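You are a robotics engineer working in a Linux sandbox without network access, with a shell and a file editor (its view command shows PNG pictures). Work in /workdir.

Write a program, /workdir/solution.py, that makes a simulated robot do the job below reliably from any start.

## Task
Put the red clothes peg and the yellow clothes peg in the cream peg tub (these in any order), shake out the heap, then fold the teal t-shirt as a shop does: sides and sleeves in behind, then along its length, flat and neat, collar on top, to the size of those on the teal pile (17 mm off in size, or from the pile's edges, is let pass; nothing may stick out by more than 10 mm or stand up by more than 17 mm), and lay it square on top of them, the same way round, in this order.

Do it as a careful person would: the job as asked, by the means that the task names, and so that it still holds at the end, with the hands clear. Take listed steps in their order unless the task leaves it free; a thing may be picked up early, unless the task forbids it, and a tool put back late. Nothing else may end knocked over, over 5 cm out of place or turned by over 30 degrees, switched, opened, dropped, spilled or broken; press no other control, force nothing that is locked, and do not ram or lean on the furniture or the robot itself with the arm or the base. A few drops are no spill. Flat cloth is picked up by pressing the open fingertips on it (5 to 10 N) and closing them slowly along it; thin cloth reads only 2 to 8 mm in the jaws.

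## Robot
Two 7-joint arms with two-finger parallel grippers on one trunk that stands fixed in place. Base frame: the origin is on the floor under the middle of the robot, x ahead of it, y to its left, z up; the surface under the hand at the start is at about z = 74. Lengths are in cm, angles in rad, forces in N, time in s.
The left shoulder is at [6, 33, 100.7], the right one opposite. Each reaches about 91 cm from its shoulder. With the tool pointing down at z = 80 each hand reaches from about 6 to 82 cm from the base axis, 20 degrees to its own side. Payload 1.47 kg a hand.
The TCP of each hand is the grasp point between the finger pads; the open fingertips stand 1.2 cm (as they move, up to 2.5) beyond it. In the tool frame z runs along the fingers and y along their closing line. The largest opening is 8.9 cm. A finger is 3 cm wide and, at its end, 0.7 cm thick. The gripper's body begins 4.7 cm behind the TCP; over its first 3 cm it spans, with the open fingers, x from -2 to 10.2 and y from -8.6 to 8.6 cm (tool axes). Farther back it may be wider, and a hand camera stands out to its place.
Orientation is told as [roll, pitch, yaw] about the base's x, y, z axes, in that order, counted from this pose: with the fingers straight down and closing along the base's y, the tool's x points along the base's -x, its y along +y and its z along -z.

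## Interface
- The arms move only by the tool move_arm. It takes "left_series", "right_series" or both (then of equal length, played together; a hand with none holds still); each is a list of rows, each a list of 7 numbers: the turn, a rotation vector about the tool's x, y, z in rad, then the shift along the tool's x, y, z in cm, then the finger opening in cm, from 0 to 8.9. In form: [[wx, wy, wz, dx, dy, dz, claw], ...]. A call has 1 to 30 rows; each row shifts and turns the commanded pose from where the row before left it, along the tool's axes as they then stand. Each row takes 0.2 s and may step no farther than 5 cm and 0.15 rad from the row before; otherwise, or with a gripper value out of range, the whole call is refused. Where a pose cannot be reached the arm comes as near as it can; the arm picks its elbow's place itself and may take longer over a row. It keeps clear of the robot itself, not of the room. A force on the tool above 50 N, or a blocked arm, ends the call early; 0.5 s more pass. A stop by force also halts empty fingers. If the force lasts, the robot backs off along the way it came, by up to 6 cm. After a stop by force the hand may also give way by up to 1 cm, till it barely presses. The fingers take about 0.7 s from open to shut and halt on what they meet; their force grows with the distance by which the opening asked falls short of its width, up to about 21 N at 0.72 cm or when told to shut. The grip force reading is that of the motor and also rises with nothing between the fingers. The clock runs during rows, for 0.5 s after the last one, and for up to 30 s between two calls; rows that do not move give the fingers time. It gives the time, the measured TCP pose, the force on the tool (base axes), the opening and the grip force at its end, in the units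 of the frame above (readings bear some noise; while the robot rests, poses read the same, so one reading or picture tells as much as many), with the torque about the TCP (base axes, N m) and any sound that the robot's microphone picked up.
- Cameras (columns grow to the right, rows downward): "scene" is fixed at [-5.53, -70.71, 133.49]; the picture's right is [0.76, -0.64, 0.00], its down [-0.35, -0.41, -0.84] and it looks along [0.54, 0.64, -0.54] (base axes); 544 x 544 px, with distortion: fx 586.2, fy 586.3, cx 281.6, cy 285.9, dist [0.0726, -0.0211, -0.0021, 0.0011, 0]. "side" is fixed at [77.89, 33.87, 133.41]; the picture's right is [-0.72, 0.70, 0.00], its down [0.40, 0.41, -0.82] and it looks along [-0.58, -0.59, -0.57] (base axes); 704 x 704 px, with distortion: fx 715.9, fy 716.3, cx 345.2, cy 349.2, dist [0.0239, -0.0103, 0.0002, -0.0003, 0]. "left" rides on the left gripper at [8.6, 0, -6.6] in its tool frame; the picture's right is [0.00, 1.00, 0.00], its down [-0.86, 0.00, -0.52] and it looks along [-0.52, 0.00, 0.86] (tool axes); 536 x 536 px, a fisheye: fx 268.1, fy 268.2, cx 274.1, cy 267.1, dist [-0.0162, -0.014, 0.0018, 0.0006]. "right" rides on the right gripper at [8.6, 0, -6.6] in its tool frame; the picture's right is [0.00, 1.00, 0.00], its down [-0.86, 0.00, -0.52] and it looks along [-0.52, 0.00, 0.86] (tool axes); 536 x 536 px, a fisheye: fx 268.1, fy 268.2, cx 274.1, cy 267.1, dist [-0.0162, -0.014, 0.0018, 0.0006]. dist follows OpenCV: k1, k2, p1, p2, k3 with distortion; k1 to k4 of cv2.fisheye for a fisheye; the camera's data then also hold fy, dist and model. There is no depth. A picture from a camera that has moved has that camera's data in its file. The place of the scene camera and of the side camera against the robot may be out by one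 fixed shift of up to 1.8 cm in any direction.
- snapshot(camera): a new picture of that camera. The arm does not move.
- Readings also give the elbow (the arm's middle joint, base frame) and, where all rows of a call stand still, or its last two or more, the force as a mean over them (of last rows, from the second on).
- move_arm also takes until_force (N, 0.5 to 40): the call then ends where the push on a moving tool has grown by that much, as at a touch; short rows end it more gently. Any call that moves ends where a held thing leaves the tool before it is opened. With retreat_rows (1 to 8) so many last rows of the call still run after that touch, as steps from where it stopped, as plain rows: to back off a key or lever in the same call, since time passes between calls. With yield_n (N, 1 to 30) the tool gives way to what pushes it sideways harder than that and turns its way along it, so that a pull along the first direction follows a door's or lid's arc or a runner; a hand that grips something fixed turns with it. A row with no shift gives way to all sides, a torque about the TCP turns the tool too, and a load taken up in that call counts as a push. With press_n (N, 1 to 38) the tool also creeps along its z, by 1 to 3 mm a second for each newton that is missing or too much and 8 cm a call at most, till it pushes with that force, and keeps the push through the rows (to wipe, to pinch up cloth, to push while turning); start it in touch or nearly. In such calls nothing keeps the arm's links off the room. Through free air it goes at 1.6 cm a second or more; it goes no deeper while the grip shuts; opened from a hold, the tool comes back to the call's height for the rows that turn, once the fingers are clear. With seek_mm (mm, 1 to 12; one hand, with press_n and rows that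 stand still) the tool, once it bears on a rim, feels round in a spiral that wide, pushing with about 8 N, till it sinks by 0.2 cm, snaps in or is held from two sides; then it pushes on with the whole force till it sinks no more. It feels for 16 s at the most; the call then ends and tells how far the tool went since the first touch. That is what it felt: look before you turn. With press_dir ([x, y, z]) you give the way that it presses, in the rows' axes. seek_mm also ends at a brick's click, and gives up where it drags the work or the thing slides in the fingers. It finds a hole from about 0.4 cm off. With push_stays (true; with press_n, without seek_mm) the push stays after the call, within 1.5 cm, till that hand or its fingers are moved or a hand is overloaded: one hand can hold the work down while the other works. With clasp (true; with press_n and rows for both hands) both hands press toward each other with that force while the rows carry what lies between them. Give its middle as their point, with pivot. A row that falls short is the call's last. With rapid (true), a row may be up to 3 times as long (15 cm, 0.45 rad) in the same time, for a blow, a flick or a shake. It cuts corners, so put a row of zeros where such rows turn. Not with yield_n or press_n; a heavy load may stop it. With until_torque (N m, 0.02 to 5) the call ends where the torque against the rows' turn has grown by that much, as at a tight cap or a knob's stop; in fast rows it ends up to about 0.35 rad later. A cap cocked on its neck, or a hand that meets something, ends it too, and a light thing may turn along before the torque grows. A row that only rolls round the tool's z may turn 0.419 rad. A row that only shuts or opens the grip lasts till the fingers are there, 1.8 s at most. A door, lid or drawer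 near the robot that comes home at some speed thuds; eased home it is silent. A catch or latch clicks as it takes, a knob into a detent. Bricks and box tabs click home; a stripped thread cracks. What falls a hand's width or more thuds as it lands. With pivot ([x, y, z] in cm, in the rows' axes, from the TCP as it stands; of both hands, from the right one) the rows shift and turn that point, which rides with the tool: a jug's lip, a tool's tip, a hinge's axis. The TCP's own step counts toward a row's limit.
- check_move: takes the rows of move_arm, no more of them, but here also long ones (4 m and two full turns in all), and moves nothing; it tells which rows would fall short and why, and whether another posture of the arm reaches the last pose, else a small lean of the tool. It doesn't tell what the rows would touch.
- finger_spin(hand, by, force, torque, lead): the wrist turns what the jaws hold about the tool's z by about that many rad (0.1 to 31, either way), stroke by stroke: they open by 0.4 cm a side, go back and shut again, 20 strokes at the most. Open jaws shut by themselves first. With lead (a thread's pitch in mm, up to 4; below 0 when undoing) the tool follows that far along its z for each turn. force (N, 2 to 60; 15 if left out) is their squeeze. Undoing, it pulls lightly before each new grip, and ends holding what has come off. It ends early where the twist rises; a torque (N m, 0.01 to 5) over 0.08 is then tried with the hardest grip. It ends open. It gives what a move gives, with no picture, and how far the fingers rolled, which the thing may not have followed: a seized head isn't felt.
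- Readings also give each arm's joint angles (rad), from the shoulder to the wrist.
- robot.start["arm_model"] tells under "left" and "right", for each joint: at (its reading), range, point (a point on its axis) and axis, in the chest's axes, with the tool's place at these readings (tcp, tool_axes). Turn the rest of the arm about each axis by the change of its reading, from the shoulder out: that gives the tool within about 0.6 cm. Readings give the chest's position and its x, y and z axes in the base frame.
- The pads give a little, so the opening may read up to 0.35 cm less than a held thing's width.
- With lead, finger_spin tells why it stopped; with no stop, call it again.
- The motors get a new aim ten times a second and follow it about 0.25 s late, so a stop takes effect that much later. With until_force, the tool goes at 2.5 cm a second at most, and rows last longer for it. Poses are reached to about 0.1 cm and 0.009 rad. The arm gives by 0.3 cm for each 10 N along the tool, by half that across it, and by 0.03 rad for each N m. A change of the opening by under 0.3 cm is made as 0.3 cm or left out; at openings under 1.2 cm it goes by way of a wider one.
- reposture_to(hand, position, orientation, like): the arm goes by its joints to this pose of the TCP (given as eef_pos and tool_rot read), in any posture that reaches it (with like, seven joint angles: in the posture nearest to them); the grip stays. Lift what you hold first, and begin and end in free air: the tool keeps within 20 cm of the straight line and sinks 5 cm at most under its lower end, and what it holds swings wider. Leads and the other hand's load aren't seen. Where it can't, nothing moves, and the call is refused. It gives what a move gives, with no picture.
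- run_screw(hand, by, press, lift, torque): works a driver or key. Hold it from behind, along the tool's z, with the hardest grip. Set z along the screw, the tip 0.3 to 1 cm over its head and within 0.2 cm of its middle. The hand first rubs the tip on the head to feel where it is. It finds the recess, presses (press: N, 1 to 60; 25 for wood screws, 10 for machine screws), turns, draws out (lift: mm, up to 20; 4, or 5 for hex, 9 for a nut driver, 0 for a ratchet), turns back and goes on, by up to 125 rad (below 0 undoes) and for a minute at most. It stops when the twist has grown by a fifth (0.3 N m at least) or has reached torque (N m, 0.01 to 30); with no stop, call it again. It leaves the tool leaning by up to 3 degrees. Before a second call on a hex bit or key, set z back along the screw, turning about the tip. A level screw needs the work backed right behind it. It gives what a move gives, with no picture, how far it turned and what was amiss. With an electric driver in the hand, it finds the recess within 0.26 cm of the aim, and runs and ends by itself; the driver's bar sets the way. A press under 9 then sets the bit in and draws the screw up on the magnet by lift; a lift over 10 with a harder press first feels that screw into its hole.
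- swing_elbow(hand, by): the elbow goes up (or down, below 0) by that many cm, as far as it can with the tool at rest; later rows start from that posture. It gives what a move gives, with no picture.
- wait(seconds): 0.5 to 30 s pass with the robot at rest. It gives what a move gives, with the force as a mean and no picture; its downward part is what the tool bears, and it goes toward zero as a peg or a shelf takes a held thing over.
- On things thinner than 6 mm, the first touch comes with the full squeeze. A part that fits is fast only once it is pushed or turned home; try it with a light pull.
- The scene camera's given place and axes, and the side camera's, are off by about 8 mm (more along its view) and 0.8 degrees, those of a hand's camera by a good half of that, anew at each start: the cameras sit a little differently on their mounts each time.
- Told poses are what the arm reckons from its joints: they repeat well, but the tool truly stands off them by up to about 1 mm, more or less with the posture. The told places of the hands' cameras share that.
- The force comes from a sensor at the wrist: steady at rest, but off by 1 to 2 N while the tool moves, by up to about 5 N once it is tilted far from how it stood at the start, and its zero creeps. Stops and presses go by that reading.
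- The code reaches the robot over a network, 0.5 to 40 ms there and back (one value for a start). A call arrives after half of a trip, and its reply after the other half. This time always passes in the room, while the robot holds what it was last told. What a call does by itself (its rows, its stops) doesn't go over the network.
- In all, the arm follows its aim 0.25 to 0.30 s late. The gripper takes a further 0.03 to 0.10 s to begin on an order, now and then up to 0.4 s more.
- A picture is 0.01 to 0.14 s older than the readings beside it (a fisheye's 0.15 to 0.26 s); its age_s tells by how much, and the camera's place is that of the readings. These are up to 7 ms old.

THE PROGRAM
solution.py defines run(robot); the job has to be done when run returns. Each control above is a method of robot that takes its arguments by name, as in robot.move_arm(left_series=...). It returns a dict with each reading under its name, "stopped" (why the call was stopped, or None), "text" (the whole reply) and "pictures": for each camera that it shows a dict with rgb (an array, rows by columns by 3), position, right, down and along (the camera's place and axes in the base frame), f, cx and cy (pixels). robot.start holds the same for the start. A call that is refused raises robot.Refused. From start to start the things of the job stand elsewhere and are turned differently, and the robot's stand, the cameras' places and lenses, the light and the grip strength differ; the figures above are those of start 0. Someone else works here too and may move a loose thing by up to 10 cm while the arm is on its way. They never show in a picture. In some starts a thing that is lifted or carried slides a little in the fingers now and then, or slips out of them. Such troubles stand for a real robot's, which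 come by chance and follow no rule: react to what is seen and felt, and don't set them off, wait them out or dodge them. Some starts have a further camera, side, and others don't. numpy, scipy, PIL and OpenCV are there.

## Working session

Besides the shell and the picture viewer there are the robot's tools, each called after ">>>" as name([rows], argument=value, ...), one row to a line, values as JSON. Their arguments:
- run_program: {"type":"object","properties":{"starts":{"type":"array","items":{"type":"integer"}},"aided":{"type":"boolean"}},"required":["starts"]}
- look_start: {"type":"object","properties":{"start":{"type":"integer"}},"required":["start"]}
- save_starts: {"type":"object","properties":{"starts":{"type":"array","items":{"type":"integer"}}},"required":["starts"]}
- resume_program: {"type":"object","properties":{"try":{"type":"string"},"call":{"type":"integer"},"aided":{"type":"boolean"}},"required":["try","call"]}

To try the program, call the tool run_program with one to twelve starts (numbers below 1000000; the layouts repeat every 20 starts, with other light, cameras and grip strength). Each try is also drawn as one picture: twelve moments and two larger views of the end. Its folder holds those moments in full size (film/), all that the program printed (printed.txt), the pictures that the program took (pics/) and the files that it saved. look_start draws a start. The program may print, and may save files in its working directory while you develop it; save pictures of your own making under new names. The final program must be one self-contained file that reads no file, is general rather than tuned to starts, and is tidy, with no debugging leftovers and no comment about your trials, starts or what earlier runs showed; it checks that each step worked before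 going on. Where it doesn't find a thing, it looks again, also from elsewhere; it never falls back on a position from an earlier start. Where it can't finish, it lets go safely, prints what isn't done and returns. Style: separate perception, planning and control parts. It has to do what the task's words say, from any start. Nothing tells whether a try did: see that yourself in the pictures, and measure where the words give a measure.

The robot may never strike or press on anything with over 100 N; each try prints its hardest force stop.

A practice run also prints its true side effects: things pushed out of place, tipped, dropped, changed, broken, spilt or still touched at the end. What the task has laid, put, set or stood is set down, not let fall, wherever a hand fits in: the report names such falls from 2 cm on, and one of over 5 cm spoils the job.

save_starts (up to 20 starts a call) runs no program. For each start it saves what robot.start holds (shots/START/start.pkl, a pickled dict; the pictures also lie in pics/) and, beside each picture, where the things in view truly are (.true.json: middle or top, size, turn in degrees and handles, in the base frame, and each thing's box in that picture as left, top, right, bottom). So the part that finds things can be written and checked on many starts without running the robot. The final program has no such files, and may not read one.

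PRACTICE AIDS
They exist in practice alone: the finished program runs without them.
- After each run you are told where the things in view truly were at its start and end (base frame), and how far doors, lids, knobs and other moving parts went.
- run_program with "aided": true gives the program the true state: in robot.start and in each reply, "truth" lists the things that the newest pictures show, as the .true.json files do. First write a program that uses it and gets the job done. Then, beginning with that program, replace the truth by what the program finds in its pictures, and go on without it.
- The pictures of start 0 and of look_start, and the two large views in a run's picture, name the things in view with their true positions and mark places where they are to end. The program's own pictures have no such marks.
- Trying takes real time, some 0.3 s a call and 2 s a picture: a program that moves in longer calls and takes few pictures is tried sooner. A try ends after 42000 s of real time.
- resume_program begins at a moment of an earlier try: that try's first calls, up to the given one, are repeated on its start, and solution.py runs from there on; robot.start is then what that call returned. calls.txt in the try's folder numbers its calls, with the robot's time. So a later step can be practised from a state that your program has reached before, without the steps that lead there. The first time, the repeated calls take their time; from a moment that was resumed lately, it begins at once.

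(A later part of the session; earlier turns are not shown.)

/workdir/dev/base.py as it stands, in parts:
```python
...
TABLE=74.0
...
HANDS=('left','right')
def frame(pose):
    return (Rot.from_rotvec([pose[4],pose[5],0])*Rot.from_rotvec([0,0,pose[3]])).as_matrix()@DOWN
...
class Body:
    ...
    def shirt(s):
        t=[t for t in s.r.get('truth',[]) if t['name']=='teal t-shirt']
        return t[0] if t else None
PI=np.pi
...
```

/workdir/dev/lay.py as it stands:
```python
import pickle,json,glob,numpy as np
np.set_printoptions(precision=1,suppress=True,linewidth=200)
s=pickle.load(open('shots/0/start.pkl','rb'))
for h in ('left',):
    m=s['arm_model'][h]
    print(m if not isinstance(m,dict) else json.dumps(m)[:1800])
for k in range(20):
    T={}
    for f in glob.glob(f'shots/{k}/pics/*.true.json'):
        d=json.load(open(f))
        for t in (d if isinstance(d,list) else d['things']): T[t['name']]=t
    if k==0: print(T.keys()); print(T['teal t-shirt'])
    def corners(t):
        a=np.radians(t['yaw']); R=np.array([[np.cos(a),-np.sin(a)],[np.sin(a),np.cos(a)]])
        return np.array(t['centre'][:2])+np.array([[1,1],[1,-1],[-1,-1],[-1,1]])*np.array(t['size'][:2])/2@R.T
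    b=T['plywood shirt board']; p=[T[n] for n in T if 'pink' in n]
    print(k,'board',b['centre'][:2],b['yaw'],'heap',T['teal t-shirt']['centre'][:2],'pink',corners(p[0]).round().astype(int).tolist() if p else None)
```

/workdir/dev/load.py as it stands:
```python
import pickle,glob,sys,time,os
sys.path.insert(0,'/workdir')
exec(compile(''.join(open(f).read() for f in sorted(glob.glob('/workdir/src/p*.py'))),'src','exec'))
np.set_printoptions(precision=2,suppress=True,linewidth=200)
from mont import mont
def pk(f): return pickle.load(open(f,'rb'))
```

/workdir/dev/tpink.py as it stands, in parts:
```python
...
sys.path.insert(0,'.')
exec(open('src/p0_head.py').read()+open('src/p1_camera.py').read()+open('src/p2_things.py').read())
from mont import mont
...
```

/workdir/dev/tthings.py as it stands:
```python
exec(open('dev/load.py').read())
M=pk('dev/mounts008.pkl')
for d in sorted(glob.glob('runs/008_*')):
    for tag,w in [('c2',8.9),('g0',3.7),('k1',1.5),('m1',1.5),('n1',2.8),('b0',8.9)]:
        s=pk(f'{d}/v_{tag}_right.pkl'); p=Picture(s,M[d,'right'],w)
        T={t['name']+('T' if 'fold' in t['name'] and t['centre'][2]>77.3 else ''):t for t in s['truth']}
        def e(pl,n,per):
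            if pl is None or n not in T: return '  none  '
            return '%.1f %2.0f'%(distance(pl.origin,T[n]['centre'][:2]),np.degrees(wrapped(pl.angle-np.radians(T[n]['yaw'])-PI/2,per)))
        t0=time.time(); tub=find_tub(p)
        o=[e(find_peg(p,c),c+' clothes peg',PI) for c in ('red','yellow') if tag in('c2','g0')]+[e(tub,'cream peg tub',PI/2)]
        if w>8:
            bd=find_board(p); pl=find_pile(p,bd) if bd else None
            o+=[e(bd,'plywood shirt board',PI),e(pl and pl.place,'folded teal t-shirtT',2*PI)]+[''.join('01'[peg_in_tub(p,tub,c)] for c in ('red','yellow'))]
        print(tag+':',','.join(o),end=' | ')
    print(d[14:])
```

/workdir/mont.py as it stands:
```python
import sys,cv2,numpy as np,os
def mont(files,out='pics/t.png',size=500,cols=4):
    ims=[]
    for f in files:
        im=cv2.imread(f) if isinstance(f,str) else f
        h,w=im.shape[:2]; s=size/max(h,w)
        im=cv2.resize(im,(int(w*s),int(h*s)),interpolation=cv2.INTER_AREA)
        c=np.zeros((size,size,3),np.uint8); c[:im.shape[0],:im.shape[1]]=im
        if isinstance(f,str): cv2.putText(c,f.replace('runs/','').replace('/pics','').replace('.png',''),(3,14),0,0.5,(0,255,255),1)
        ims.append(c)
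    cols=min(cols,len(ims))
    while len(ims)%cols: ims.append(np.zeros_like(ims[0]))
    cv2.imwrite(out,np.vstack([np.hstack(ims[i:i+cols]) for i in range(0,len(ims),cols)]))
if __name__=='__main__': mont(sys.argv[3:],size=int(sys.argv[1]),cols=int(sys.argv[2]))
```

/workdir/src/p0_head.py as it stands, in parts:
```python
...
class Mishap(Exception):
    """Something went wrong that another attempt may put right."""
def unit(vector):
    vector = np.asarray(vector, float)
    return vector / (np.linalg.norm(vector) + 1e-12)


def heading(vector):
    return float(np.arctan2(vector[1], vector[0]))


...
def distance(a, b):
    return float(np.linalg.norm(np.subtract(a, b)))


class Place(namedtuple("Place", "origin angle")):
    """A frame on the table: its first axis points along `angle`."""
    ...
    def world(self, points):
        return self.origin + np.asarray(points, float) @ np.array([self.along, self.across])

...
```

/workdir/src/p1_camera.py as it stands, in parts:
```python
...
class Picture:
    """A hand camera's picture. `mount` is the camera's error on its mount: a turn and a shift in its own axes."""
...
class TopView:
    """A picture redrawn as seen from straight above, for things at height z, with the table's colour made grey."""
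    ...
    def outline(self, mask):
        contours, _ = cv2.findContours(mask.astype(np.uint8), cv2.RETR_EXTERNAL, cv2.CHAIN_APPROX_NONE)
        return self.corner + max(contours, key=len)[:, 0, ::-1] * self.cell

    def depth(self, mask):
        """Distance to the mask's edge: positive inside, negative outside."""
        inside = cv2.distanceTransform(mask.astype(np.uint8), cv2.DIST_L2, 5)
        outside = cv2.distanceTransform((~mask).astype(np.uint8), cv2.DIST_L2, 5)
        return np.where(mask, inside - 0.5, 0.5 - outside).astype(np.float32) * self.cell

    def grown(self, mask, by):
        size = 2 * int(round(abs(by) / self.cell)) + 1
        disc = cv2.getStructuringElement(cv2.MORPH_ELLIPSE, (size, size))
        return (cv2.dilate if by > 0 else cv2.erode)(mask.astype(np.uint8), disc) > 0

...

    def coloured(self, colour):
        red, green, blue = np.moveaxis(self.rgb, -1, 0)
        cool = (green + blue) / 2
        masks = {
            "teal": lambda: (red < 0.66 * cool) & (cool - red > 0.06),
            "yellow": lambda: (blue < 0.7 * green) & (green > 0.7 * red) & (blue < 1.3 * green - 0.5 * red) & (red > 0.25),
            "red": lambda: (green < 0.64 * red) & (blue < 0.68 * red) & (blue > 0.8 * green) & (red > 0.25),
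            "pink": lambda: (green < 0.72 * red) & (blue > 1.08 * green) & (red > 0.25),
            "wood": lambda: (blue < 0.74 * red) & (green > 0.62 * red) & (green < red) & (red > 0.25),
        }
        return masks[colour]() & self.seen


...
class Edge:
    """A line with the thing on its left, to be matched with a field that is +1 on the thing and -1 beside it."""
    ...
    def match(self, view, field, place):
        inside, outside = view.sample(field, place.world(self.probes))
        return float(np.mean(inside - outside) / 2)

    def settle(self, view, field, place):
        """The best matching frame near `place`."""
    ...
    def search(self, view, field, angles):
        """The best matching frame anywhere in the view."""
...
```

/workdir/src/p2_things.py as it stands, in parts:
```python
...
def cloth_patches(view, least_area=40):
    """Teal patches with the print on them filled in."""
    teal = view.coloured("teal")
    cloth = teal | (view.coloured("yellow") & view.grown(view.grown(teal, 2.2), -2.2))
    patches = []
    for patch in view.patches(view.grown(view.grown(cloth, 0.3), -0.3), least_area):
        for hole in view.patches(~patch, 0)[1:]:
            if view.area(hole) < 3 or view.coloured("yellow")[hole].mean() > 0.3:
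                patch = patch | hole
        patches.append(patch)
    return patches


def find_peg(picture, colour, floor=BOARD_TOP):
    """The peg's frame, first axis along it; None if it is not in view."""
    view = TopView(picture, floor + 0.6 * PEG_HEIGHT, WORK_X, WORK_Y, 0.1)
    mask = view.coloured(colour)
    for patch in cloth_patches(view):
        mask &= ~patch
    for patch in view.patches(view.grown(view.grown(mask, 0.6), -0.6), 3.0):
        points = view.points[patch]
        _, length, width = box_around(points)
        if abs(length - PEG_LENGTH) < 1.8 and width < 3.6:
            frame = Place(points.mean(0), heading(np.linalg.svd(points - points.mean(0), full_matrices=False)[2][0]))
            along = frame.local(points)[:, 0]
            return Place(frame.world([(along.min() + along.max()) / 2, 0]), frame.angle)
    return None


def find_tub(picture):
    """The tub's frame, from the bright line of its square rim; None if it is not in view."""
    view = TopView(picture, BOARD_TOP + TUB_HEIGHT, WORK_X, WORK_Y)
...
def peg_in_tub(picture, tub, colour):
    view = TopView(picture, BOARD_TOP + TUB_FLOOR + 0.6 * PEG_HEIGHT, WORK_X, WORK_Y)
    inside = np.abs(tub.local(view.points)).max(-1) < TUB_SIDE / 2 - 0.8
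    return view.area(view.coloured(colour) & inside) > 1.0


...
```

View /workdir/pics/t1.png

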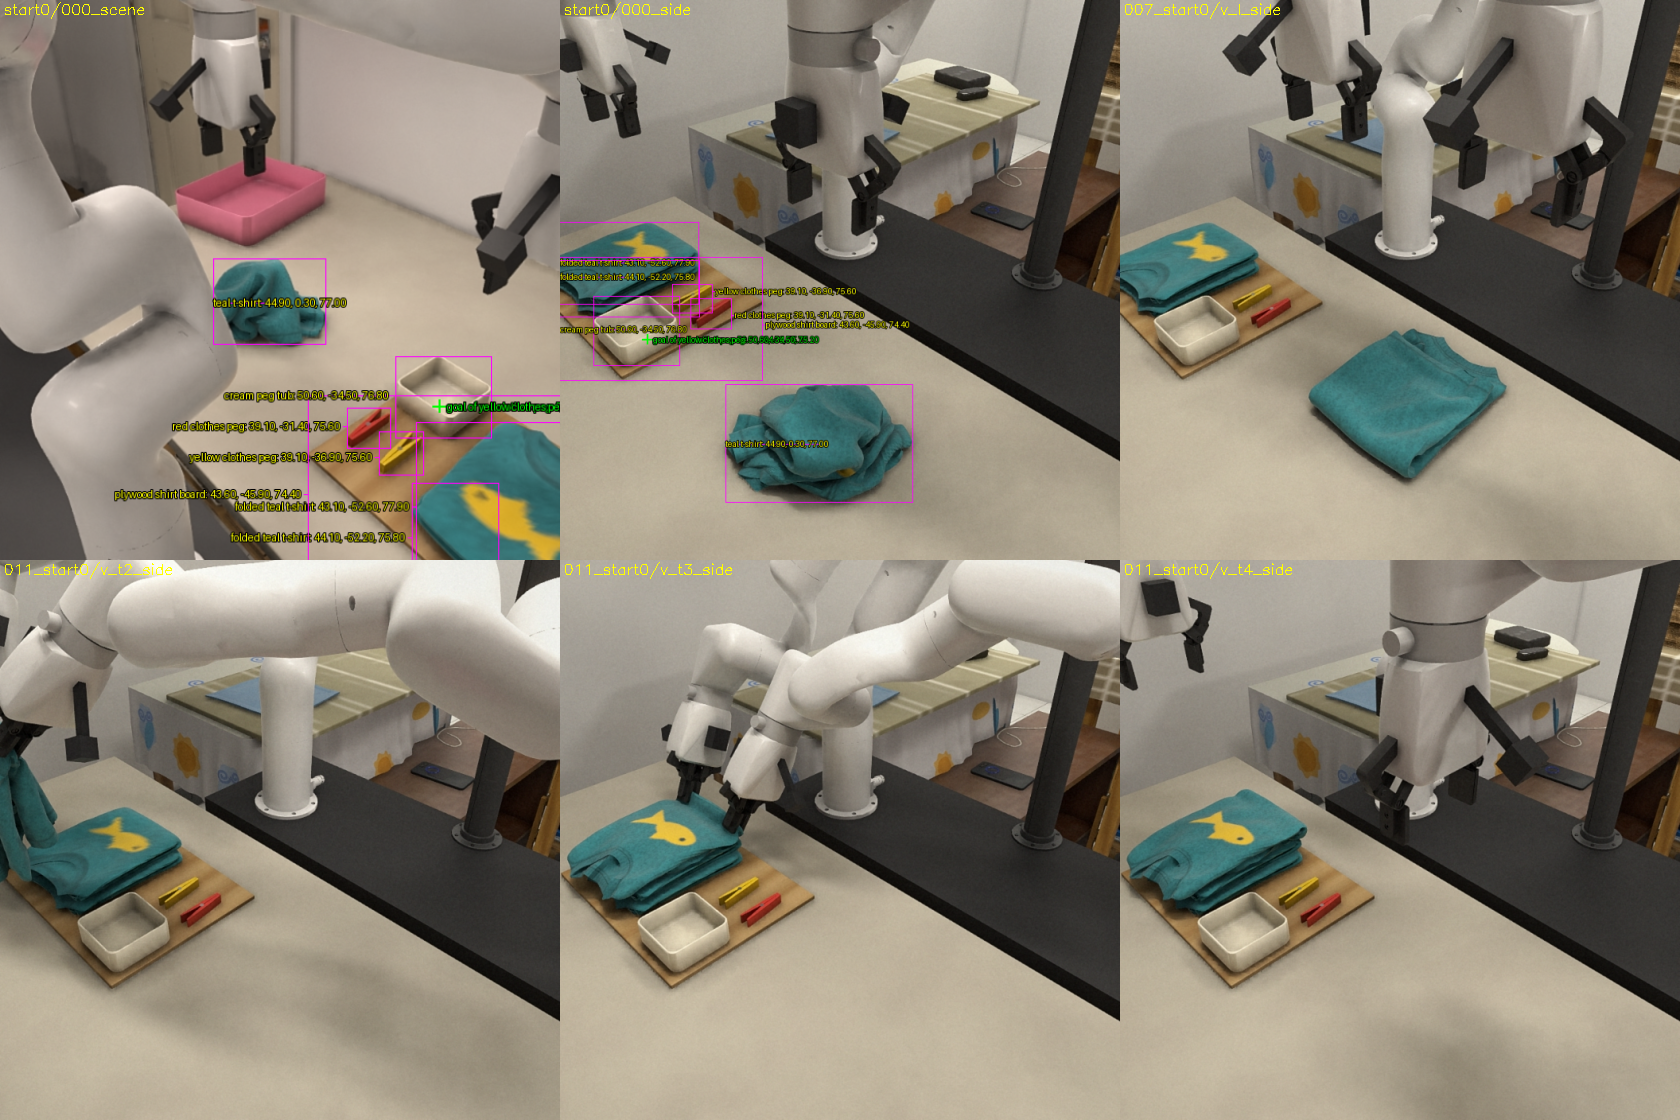

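View /workdir/pics/t2.png

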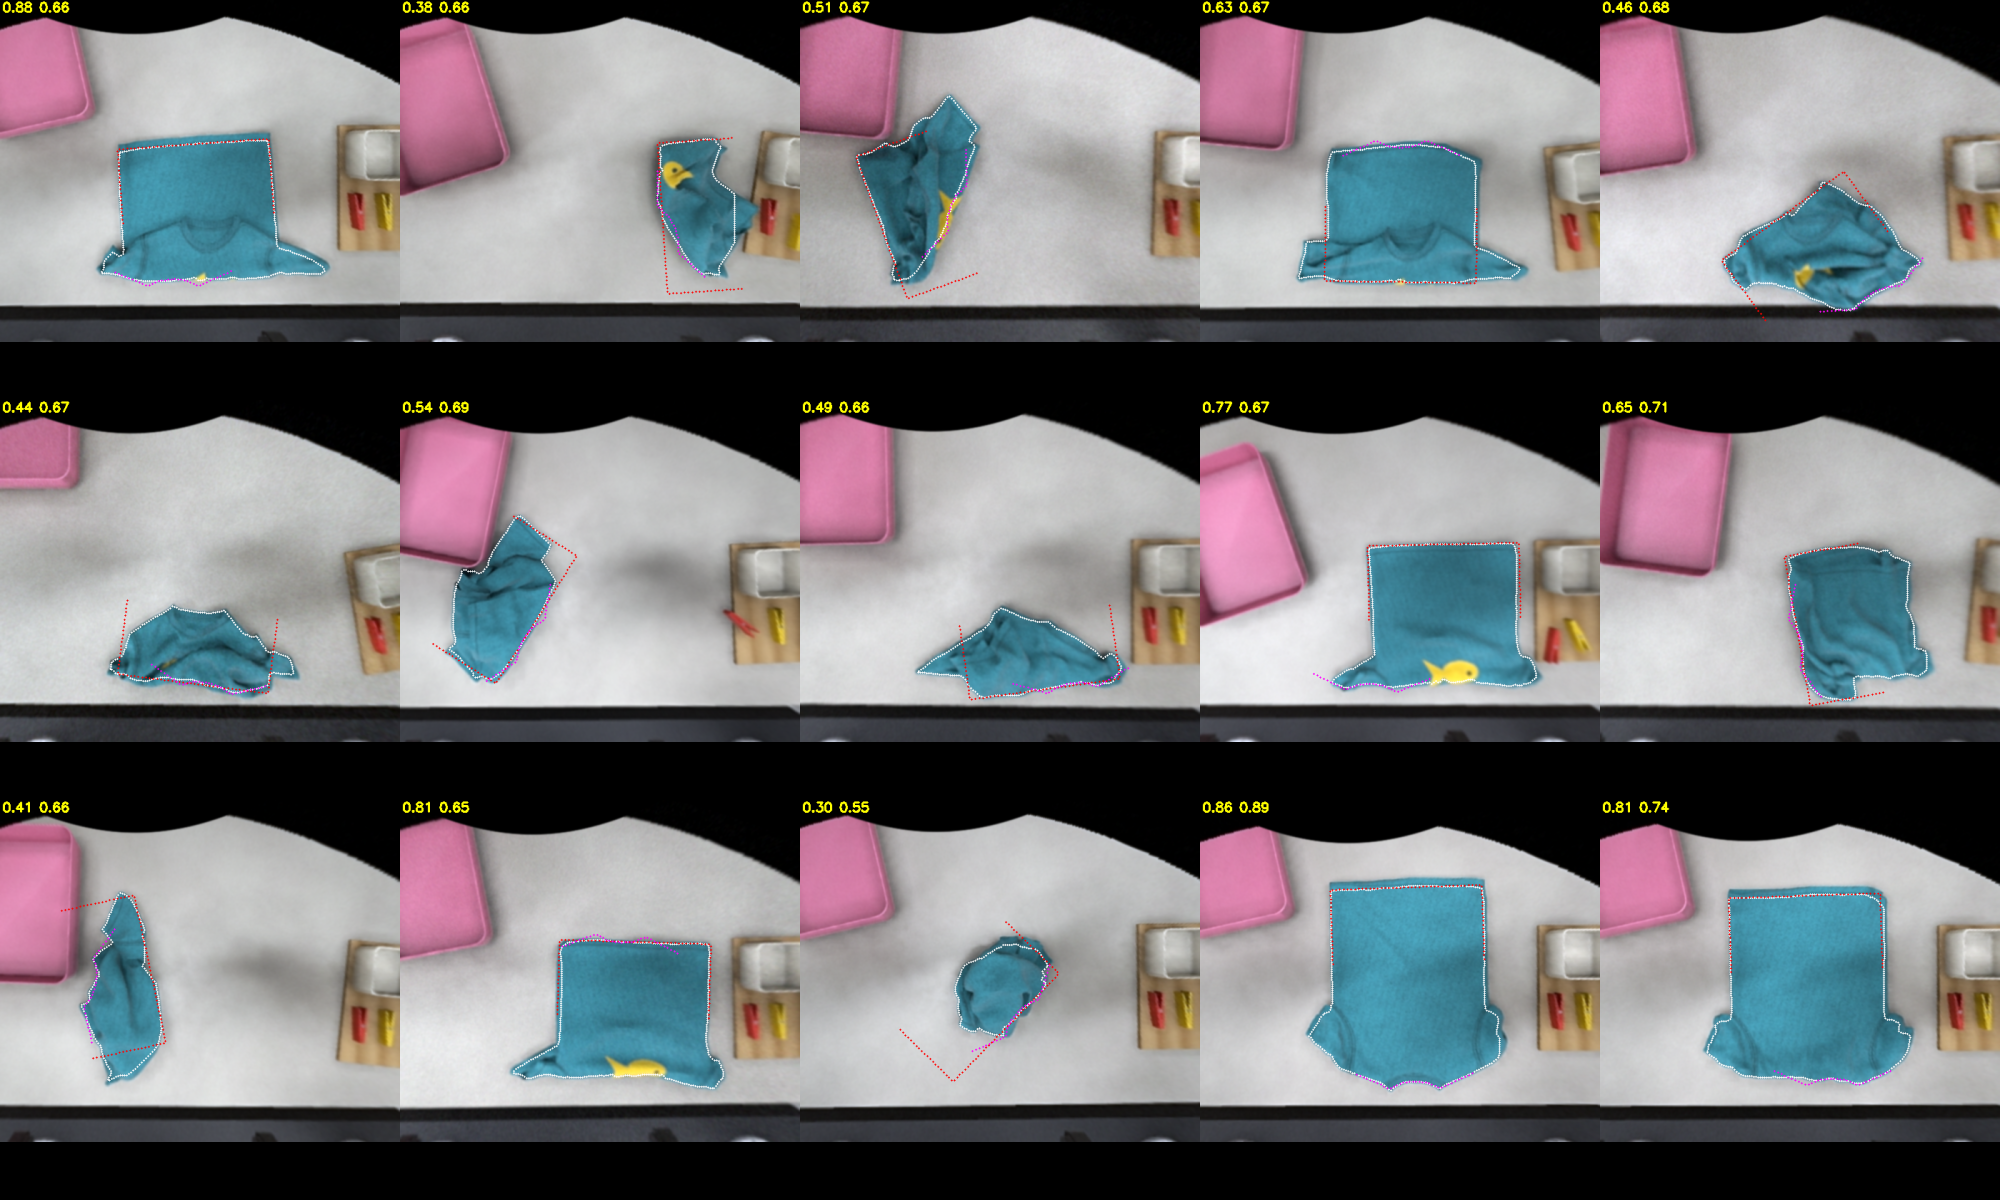

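```bash
cd /workdir; python dev/lay.py | tail -20; for k in 0 1 4 5 7 15 8 9 10 13 14 16; do echo "== $k"; grep -E "until_force|press_n" runs/004_start$k/log.txt | sed -E 's/rt=[0-9]+ //; s/err=\[[^]]*\] //' | cut -c1-260 | grep -v "^$" | awk 'NR>2' ; done | cut -c1-230 | head -60
```

```text
0 board [43.6, -45.9] -90.0 heap [44.9, 0.3] pink None
1 board [40.6, -48.5] -99.0 heap [44.9, 0.3] pink None
2 board [40.6, -50.1] -89.0 heap [44.9, -4.7] pink None
3 board [48.3, -54.6] -91.0 heap [48.1, -7.3] pink None
4 board [42.1, -48.3] -92.0 heap [44.9, 0.3] pink None
5 board [41.3, -47.8] -84.0 heap [44.9, 0.3] pink None
6 board [43.3, -46.8] -95.0 heap [49.9, 0.3] pink None
7 board [42.6, -48.0] -87.0 heap [44.9, 0.3] pink None
8 board [42.1, -46.4] -88.0 heap [43.1, -2.2] pink None
9 board [41.7, -45.2] -89.0 heap [43.1, -2.3] pink None
10 board [41.9, -46.3] -89.0 heap [43.1, -2.3] pink None
11 board [40.4, -52.5] -89.0 heap [43.1, -7.3] pink None
12 board [46.7, -52.0] -90.0 heap [48.1, -7.2] pink None
13 board [40.1, -53.0] -96.0 heap [43.1, -7.2] pink [[80, 35], [76, 13], [47, 18], [50, 40]]
14 board [40.4, -47.3] -96.0 heap [43.1, -2.2] pink None
15 board [41.6, -49.0] -80.0 heap [44.9, 0.3] pink None
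16 board [42.2, -46.5] -89.0 heap [43.1, -2.3] pink None
17 board [40.0, -53.7] -86.0 heap [44.9, -4.7] pink [[74, 43], [73, 20], [44, 22], [45, 44]]
18 board [46.2, -57.6] -87.0 heap [48.1, -12.3] pink None
19 board [41.8, -48.4] -87.0 heap [44.9, 0.3] pink None
== 0
#10 t=16.7 n=21 l [45.07, 18.8, 115.86, 4.71, -0.01, -0.0] F=[0.2, -3.5, -0.6] gap=0.32 g=20.7 {'until_force': 4} stopped in row 6 (left hand): the force on the tool changed by as much as was asked; the commanded pose now lies on 
#10 t=16.7 n=21 r [44.7, -24.64, 115.85, 1.57, 0.0, -0.0] F=[0.4, 3.7, -0.4] gap=0.24 g=20.8 {'until_force': 4} stopped in row 6 (left hand): the force on the tool changed by as much as was asked; the commanded pose now lies on th
== 1
#10 t=13.4 n=21 l [45.05, 17.79, 115.84, 4.71, -0.01, -0.0] F=[0.0, -0.1, 0.1] gap=0.0 g=22.7 {'until_force': 4} stopped in row 5 (right hand): the force on the tool changed by as much as was asked; the commanded pose now lies on 
#10 t=13.4 n=21 r [44.91, -23.54, 115.72, 1.58, 0.0, 0.0] F=[-0.1, -0.6, -0.6] gap=0.36 g=28.0 {'until_force': 4} stopped in row 5 (right hand): the force on the tool changed by as much as was asked; the commanded pose now lies on
== 4
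#10 t=18.6 n=21 l [44.75, 21.44, 115.73, 4.72, 0.0, 0.0] F=[0.0, 0.3, -0.5] gap=0.67 g=23.4 {'until_force': 4} stopped in row 10 (right hand): the held thing left the tool; the commanded pose is now the measured one stopped in row
#10 t=18.6 n=21 r [44.9, -27.51, 115.73, 1.56, 0.0, -0.0] F=[0.2, -0.1, 0.1] gap=0.0 g=23.0 {'until_force': 4} stopped in row 10 (right hand): the held thing left the tool; the commanded pose is now the measured one stopped in row
== 5
#10 t=20.3 n=21 l [45.04, 21.36, 115.8, 4.72, -0.0, -0.0] F=[-0.1, -3.4, -0.2] gap=0.23 g=28.0 {'until_force': 4} stopped in row 11 (left hand): the force on the tool changed by as much as was asked; the commanded pose now lies on
#10 t=20.3 n=21 r [44.96, -27.05, 115.81, 1.57, 0.0, 0.0] F=[0.0, 3.7, -0.3] gap=0.19 g=23.8 {'until_force': 4} stopped in row 11 (left hand): the force on the tool changed by as much as was asked; the commanded pose now lies on t
== 7
#10 t=13.5 n=21 l [44.93, 17.29, 115.79, 4.71, -0.01, 0.0] F=[0.3, -6.6, -0.2] gap=0.6 g=15.2 {'until_force': 4} stopped in row 4 (right hand): the force on the tool changed by as much as was asked; the commanded pose now lies on 
#10 t=13.5 n=21 r [44.97, -23.07, 115.72, 1.58, 0.0, 0.0] F=[0.0, 6.2, -0.2] gap=0.37 g=20.9 {'until_force': 4} stopped in row 4 (right hand): the force on the tool changed by as much as was asked; the commanded pose now lies on t
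== 15
#10 t=17.2 n=21 l [44.86, 16.74, 115.92, 4.71, -0.01, -0.0] F=[-0.2, -7.4, -0.2] gap=0.72 g=21.1 {'until_force': 4} stopped in row 4 (left hand): the force on the tool changed by as much as was asked; the commanded pose now lies o
#10 t=17.2 n=21 r [44.71, -22.55, 115.76, 1.58, 0.01, 0.0] F=[0.0, 7.4, -0.2] gap=0.65 g=14.0 {'until_force': 4} stopped in row 4 (left hand): the force on the tool changed by as much as was asked; the commanded pose now lies on t
== 8
#10 t=21.4 n=21 l [43.99, 24.64, 108.21, 4.79, 0.0, -0.0] F=[0.2, 0.1, -0.6] gap=0.28 g=20.8 {'until_force': 4}  
#10 t=21.4 n=21 r [45.98, -29.77, 108.38, 1.72, -0.0, -0.0] F=[0.2, 0.2, -0.3] gap=0.0 g=12.8 {'until_force': 4}  
== 9
#10 t=13.7 n=21 l [44.99, 16.85, 115.74, 4.7, -0.01, 0.0] F=[-0.1, -7.2, 0.1] gap=0.38 g=21.6 {'until_force': 4} stopped in row 4 (left hand): the force on the tool changed by as much as was asked; the commanded pose now lies on t
#10 t=13.7 n=21 r [45.14, -22.67, 115.69, 1.59, 0.01, 0.0] F=[-0.3, 7.4, -0.3] gap=0.48 g=21.8 {'until_force': 4} stopped in row 4 (left hand): the force on the tool changed by as much as was asked; the commanded pose now lies on 
== 10
#10 t=18.8 n=21 l [45.07, 19.39, 115.69, 4.7, -0.01, -0.0] F=[-0.6, -3.8, -0.7] gap=0.32 g=27.9 {'until_force': 4} stopped in row 8 (left hand): the force on the tool changed by as much as was asked; the commanded pose now lies on
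#10 t=18.8 n=21 r [45.09, -25.8, 115.76, 1.58, 0.0, 0.0] F=[0.0, 3.6, -0.4] gap=0.68 g=21.4 {'until_force': 4} stopped in row 8 (left hand): the force on the tool changed by as much as was asked; the commanded pose now lies on the
== 13
#10 t=18.5 n=21 l [44.94, 16.98, 115.65, 4.7, -0.01, -0.0] F=[-0.2, -7.7, -0.3] gap=0.24 g=18.3 {'until_force': 4} stopped in row 4 (left hand): the force on the tool changed by as much as was asked; the commanded pose now lies on
#10 t=18.5 n=21 r [44.98, -22.75, 115.71, 1.58, 0.01, 0.0] F=[-0.3, 7.5, -0.8] gap=0.44 g=24.7 {'until_force': 4} stopped in row 4 (left hand): the force on the tool changed by as much as was asked; the commanded pose now lies on 
== 14
#10 t=18.7 n=21 l [45.11, 18.82, 115.68, 4.71, 0.0, -0.0] F=[-0.3, -0.1, -1.0] gap=0.4 g=27.9 {'until_force': 4} stopped in row 5 (right hand): the held thing left the tool; the commanded pose is now the measured one stopped in ro
#10 t=18.7 n=21 r [45.01, -24.9, 115.69, 1.57, 0.0, 0.0] F=[-0.2, 0.0, 0.0] gap=0.0 g=23.5 {'until_force': 4} stopped in row 5 (right hand): the held thing left the tool; the commanded pose is now the measured one stopped in row 5
== 16
#10 t=17.7 n=21 l [45.13, 17.99, 115.8, 4.7, -0.01, 0.0] F=[-0.1, -1.1, -0.3] gap=0.33 g=24.5 {'until_force': 4} stopped in row 5 (right hand): the force on the tool changed by as much as was asked; the commanded pose now lies on 
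#10 t=17.7 n=21 r [45.21, -23.87, 115.67, 1.58, 0.01, 0.0] F=[0.0, 1.1, -0.6] gap=0.72 g=22.3 {'until_force': 4} stopped in row 5 (right hand): the force on the tool changed by as much as was asked; the commanded pose now lies on 
```

```bash
cd /workdir; python - <<'E'
import re
p='src/p1_camera.py'; s=open(p).read()
s=s.replace('''    def coloured(self, colour):
        red, green, blue = np.moveaxis(self.rgb, -1, 0)
        cool = (green + blue) / 2
        masks = {
            "teal": lambda: (red < 0.66 * cool) & (cool - red > 0.06),
            "yellow": lambda: (blue < 0.7 * green) & (green > 0.7 * red) & (blue < 1.3 * green - 0.5 * red) & (red > 0.25),
            "red": lambda: (green < 0.64 * red) & (blue < 0.68 * red) & (blue > 0.8 * green) & (red > 0.25),
            "pink": lambda: (green < 0.72 * red) & (blue > 1.08 * green) & (red > 0.25),
            "wood": lambda: (blue < 0.74 * red) & (green > 0.62 * red) & (green < red) & (red > 0.25),
        }
        return masks[colour]() & self.seen
''','''    def coloured(self, colour, paler=0.0):
        """Where the view has a colour; `paler` lets weaker shades of yellow and red pass."""
        red, green, blue = np.moveaxis(self.rgb, -1, 0)
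        cool = (green + blue) / 2
        if colour == "teal":
            return (red < 0.66 * cool) & (cool - red > 0.06) & self.seen
        masks = {
            "yellow": lambda: (blue < (0.6 + paler) * green) & (green > 0.7 * red),
            "red": lambda: (green < (0.57 + 0.7 * paler) * red) & (blue < 0.68 * red) & (blue > 0.8 * green),
            "pink": lambda: (green < 0.72 * red) & (blue > 1.08 * green),
            "wood": lambda: (blue < 0.74 * red) & (green > 0.62 * red) & (green < red),
        }
        return masks[colour]() & (red > 0.25) & self.seen
''').replace("axis=0)\n\n\n\nclass","axis=0)\n\n\nclass")
open(p,'w').write(s)
p='src/p2_things.py'; s=open(p).read()
s=s.replace('view.coloured(colour) & inside','view.coloured(colour, 0.1) & inside').replace('''    cloth = teal | (view.coloured("yellow") & view.grown(view.grown(teal, 2.2), -2.2))
''','''    yellow = view.coloured("yellow", 0.1)
    cloth = teal | (yellow & view.grown(view.grown(teal, 2.2), -2.2))
''').replace('view.coloured("yellow")[hole]','yellow[hole]').replace("return None\n\n\n\ndef","return None\n\n\ndef")
open(p,'w').write(s)
E
python dev/tthings.py
```

```text
c2: 0.1 -0,0.0  1,0.0  0,0.1  0,0.2 -1,00 | g0: 0.2  1,0.1  3,0.1  1 | k1: 0.2  1 | m1: 0.1 -0 | n1: 0.2 -0 | b0: 0.1  0,0.3  0,0.1 -0,11 | 1
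c2: 0.2  1,0.1  0,0.2 -0,0.0 -0,0.2 -0,00 | g0: 0.3 -0,0.2 -1,0.3 -1 | k1: 0.2  2 | m1: 0.2 -1 | n1: 0.1  0 | b0: 0.2  0,0.1 -0,0.2 -0,11 | 10
c2: 0.7  1,0.3 -1,0.3 -1,0.2 -0,0.2 -0,00 | g0: 0.5 -1,0.4 -0,0.1 -0 | k1: 0.1  0 | m1: 2.5  1 | n1: 0.3 -0 | b0: 0.3 -0,0.4 -0,0.4 -0,11 | 11
c2: 0.1 -1,0.3 -2,0.0  0,0.2 -0,0.1 -0,00 | g0: 0.3  0,0.1 -0,0.1  0 | k1: 0.1  0 | m1: 1.5 -1 | n1: 0.1 -0 | b0: 0.1 -0,0.2 -0,0.1  0,11 | 13
c2: 0.2 -2,0.1 -2,0.2 -0,0.0 -1,0.1 -1,00 | g0: 0.2 -1,0.1  0,0.2 -0 | k1: 0.1  0 | m1: 0.2  0 | n1: 0.2 -0 | b0: 0.1 -1,0.1 -1,0.1 -0,11 | 15
c2: 0.2 -1,0.2 -2,0.1 -1,0.0 -1,0.1 -0,00 | g0: 0.3 -1,0.3 -0,0.1 -1 | k1: 0.0  1 | m1: 1.1  1 | n1: 0.1 -1 | b0: 0.2 -1,0.1 -0,0.2 -1,11 | 17
c2: 0.5 -1,0.3 -2,0.4 -0,0.1 -1,0.2 -1,00 | g0: 0.6 -0,0.4  0,0.4 -0 | k1: 0.3  0 | m1: 0.2 -0 | n1: 0.2  0 | b0: 0.2 -0,0.1 -0,0.1 -0,11 | 18
c2: 0.2 -1,0.2 -1,0.1 -0,0.3 -0,0.2  0,00 | g0: 0.2  0,0.1  1,0.2 -1 | k1: 0.1  1 | m1:   none   | n1: 0.0  0 | b0: 0.0  0,0.3 -0,0.2  0,11 | 3
c2: 0.1 -2,0.1 -1,0.1  0,0.0 -0,0.2 -0,00 | g0: 0.1  0,0.1  1,0.2  0 | k1: 0.2  0 | m1: 0.5 -0 | n1: 0.3  0 | b0: 0.1 -1,0.1 -0,0.1  0,11 | 5
c2: 0.2 -2,0.2  0,0.1  0,0.2  0,0.2 -0,00 | g0: 0.1 -1,0.2 -1,0.2  1 | k1: 0.0  0 | m1:   none   | n1: 0.0  0 | b0: 0.2 -0,0.4  0,0.2 -1,11 | 8
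```

```bash
cd /workdir; cat > src/p3_shirt.py <<'E'


# ---------------------------------------------------------------------------
# Perception: the shirt
# ---------------------------------------------------------------------------

# The flat shirt's outline in its own frame, which starts at the hem's middle and points to the collar.
HALF_WIDTH, SHIRT_LENGTH = 15.9, 43.5
OUTLINE_PLAY = 1.5
HEM = Edge([(16, HALF_WIDTH), (0, HALF_WIDTH), (0, -HALF_WIDTH), (16, -HALF_WIDTH)], margin=OUTLINE_PLAY)
TOP = Edge([(40.3, -12.5), (43.5, -5.3), (42.3, -2.7), (42, 0), (42.3, 2.7), (43.5, 5.3), (40.3, 12.5)],
           [(21, HALF_WIDTH), (11, HALF_WIDTH)], [(11, -HALF_WIDTH), (21, -HALF_WIDTH)], margin=OUTLINE_PLAY)
Lying = namedtuple("Lying", "place hem_free top_free face_up")


class Silhouette:
    """The loose shirt's outline on the table, as far as several pictures agree on it."""

    def __init__(self, pictures, board):
        views = [TopView(picture, TABLE + 0.4, (12, 84), (-42, 42)) for picture in pictures]
        self.view = view = views[0]
        yellow = [each.coloured("yellow") for each in views]
        cloth = [each.coloured("teal") | each.coloured("yellow", 0.1) for each in views]
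        agreed = np.any(cloth, 0) & np.all([mask | ~each.seen for mask, each in zip(cloth, views)], 0)
        on_board = board.local(view.points)
        off_board = (np.abs(on_board) > BOARD_HALF + 0.5).any(-1) & (on_board[..., 1] > 0)
        patches = view.patches(view.grown(view.grown(agreed & off_board, 0.45), -0.45), 40)
        if not patches:
            raise Mishap("the shirt is not in view")
        mask = ~view.patches(~patches[0], 0)[0]
        self.outline = view.outline(mask)
        self.points = view.points[mask]
        self.printed = view.points[mask & np.any(yellow, 0)]
        self.field = np.clip(view.depth(mask) / OUTLINE_PLAY, -1, 1)

    def fit(self, edge, near=None, least=0.8):
        """The shirt's frame by one of its edges, sought anywhere or near a given frame; None if that edge does not show."""
        if near is None:
            place = edge.search(self.view, self.field, np.arange(-PI, PI, 0.07))
        else:
            place = edge.settle(self.view, self.field, near)
        return place if edge.match(self.view, self.field, place) > least else None

    def lying(self):
        """How the shirt lies; None while it is too crumpled to tell."""
        by_hem = self.fit(HEM)
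        by_top = self.fit(TOP, by_hem)
        if by_hem and by_top and distance(by_hem.origin, by_top.origin) < 2.5:
            place = Place(by_hem.origin, heading(by_top.world([SHIRT_LENGTH, 0]) - by_hem.origin))
            return Lying(place, True, True, self.shows_print(place))
        if by_hem:
            return Lying(by_hem, True, False, self.shows_print(by_hem))
        if by_top:
            return Lying(by_top, False, True, self.shows_print(by_top))
        return None

    def shows_print(self, shirt):
        """Whether the chest print lies on top where the shirt's frame expects it."""
        along, across = shirt.local(self.printed).T
        return np.sum((along > 18) & (along < 36) & (np.abs(across) < 11)) * self.view.cell ** 2 > 14

    def extent(self, frame, axis, low, high):
        """Least and greatest reach along one axis of a frame, typical of the band from `low` to `high` on the other."""
        local = frame.local(self.points)
        bands = [local[np.abs(local[:, 1 - axis] - at) < 0.3, axis] for at in np.linspace(low, high, 7)]
        reaches = [(band.min(), band.max()) for band in bands if len(band)]
        if len(reaches) < 4:
            raise Mishap("the shirt does not lie where it should")
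        return np.median(reaches, axis=0)

    def outward(self, tip):
        """The way in which a corner of the outline points."""
        near = self.points[np.linalg.norm(self.points - tip, axis=1) < 4.5]
        return unit(tip - near.mean(0))
E
cat > dev/t2.py <<'E'
exec(open('dev/load.py').read())
board=Place(np.array([43.6,-45.9]),0.)
for f in [f'runs/004_start{k}/v_f' for k in (0,1,4,5,7,15,8,9,10,13,14,16)]+['runs/004_start0/v_a','runs/007_start0/v_flat','runs/006_start0/v_flat','runs/007_start0/v_s0','runs/007_start0/v_s1','runs/007_start0/v_l']:
    if not os.path.exists(f+'_left.pkl'): continue
    s=Silhouette([Picture(pk(f+f'_{h}.pkl')) for h in HANDS],board)
    a,b=s.fit(HEM,least=0),s.fit(TOP,least=0); c=s.fit(TOP,a,least=0)
    print(f,'hem %.2f top %.2f near %.2f'%(HEM.match(s.view,s.field,a),TOP.match(s.view,s.field,b),TOP.match(s.view,s.field,c)),a.origin,'%.2f'%a.angle,b.origin,'%.2f'%b.angle,s.lying() and s.lying()[1:])
E
python dev/t2.py
```

```text
runs/004_start0/v_f hem 0.92 top 0.71 near 0.38 [53.55  1.36] -3.07 [67.15  0.96] -3.15 (True, False, np.False_)
runs/004_start1/v_f hem 0.44 top 0.46 near 0.20 [ 37.6  -13.63] -1.45 [ 54.41 -53.47] 2.05 None
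runs/004_start4/v_f hem 0.55 top 0.48 near 0.22 [42.94  9.03] 1.19 [ 56.52 -12.64] 2.01 None
runs/004_start5/v_f hem 0.78 top 0.64 near 0.38 [52.6  -0.45] 3.14 [66.65 -0.85] -3.16 None
runs/004_start7/v_f hem 0.58 top 0.55 near 0.20 [38.28  3.84] -2.51 [ 7.09 12.98] -0.69 None
runs/004_start15/v_f hem 0.55 top 0.50 near 0.09 [24.19  1.59] -0.13 [  8.57 -20.31] 0.97 None
runs/004_start8/v_f hem 0.63 top 0.47 near 0.30 [37.67 13.3 ] 1.02 [56.96 50.91] -2.14 None
runs/004_start9/v_f hem 0.58 top 0.43 near 0.02 [23.03 -9.71] 0.14 [-3.05  5.63] -0.38 None
runs/004_start10/v_f hem 0.86 top 0.67 near 0.67 [53.52 -8.8 ] -3.12 [66.42 -9.47] -3.18 (True, False, np.True_)
runs/004_start13/v_f hem 0.73 top 0.55 near 0.36 [35.37  0.47] -1.40 [ 10.04 -11.05] 0.02 None
runs/004_start14/v_f hem 0.52 top 0.45 near 0.15 [46.73 10.05] 1.77 [ 37.91 -19.56] 1.40 None
runs/004_start16/v_f hem 0.88 top 0.64 near 0.36 [54.01 -7.51] 3.11 [ 39.28 -34.02] 1.63 (True, False, np.True_)
runs/004_start0/v_a hem 0.38 top 0.38 near 0.19 [52.74 -5.15] -2.94 [67.15 27.79] -2.29 None
runs/007_start0/v_flat hem 0.91 top 0.90 near 0.90 [65.5  -1.44] -3.11 [66.54 -1.15] -3.10 (True, True, np.False_)
runs/006_start0/v_flat hem 0.88 top 0.79 near 0.79 [63.75 -1.05] -3.11 [67.44 -2.91] -3.23 (True, False, np.False_)
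runs/007_start0/v_s0 hem 0.71 top 0.66 near 0.20 [49.55  6.43] -1.53 [66.42 -1.28] -3.10 None
runs/007_start0/v_s1 hem 0.71 top 0.52 near 0.20 [49.59  6.51] -1.53 [24.01  5.93] -0.13 None
runs/007_start0/v_l hem 0.55 top 0.46 near 0.20 [ 30.42 -11.97] 1.61 [34.97 30.61] -1.57 None
```

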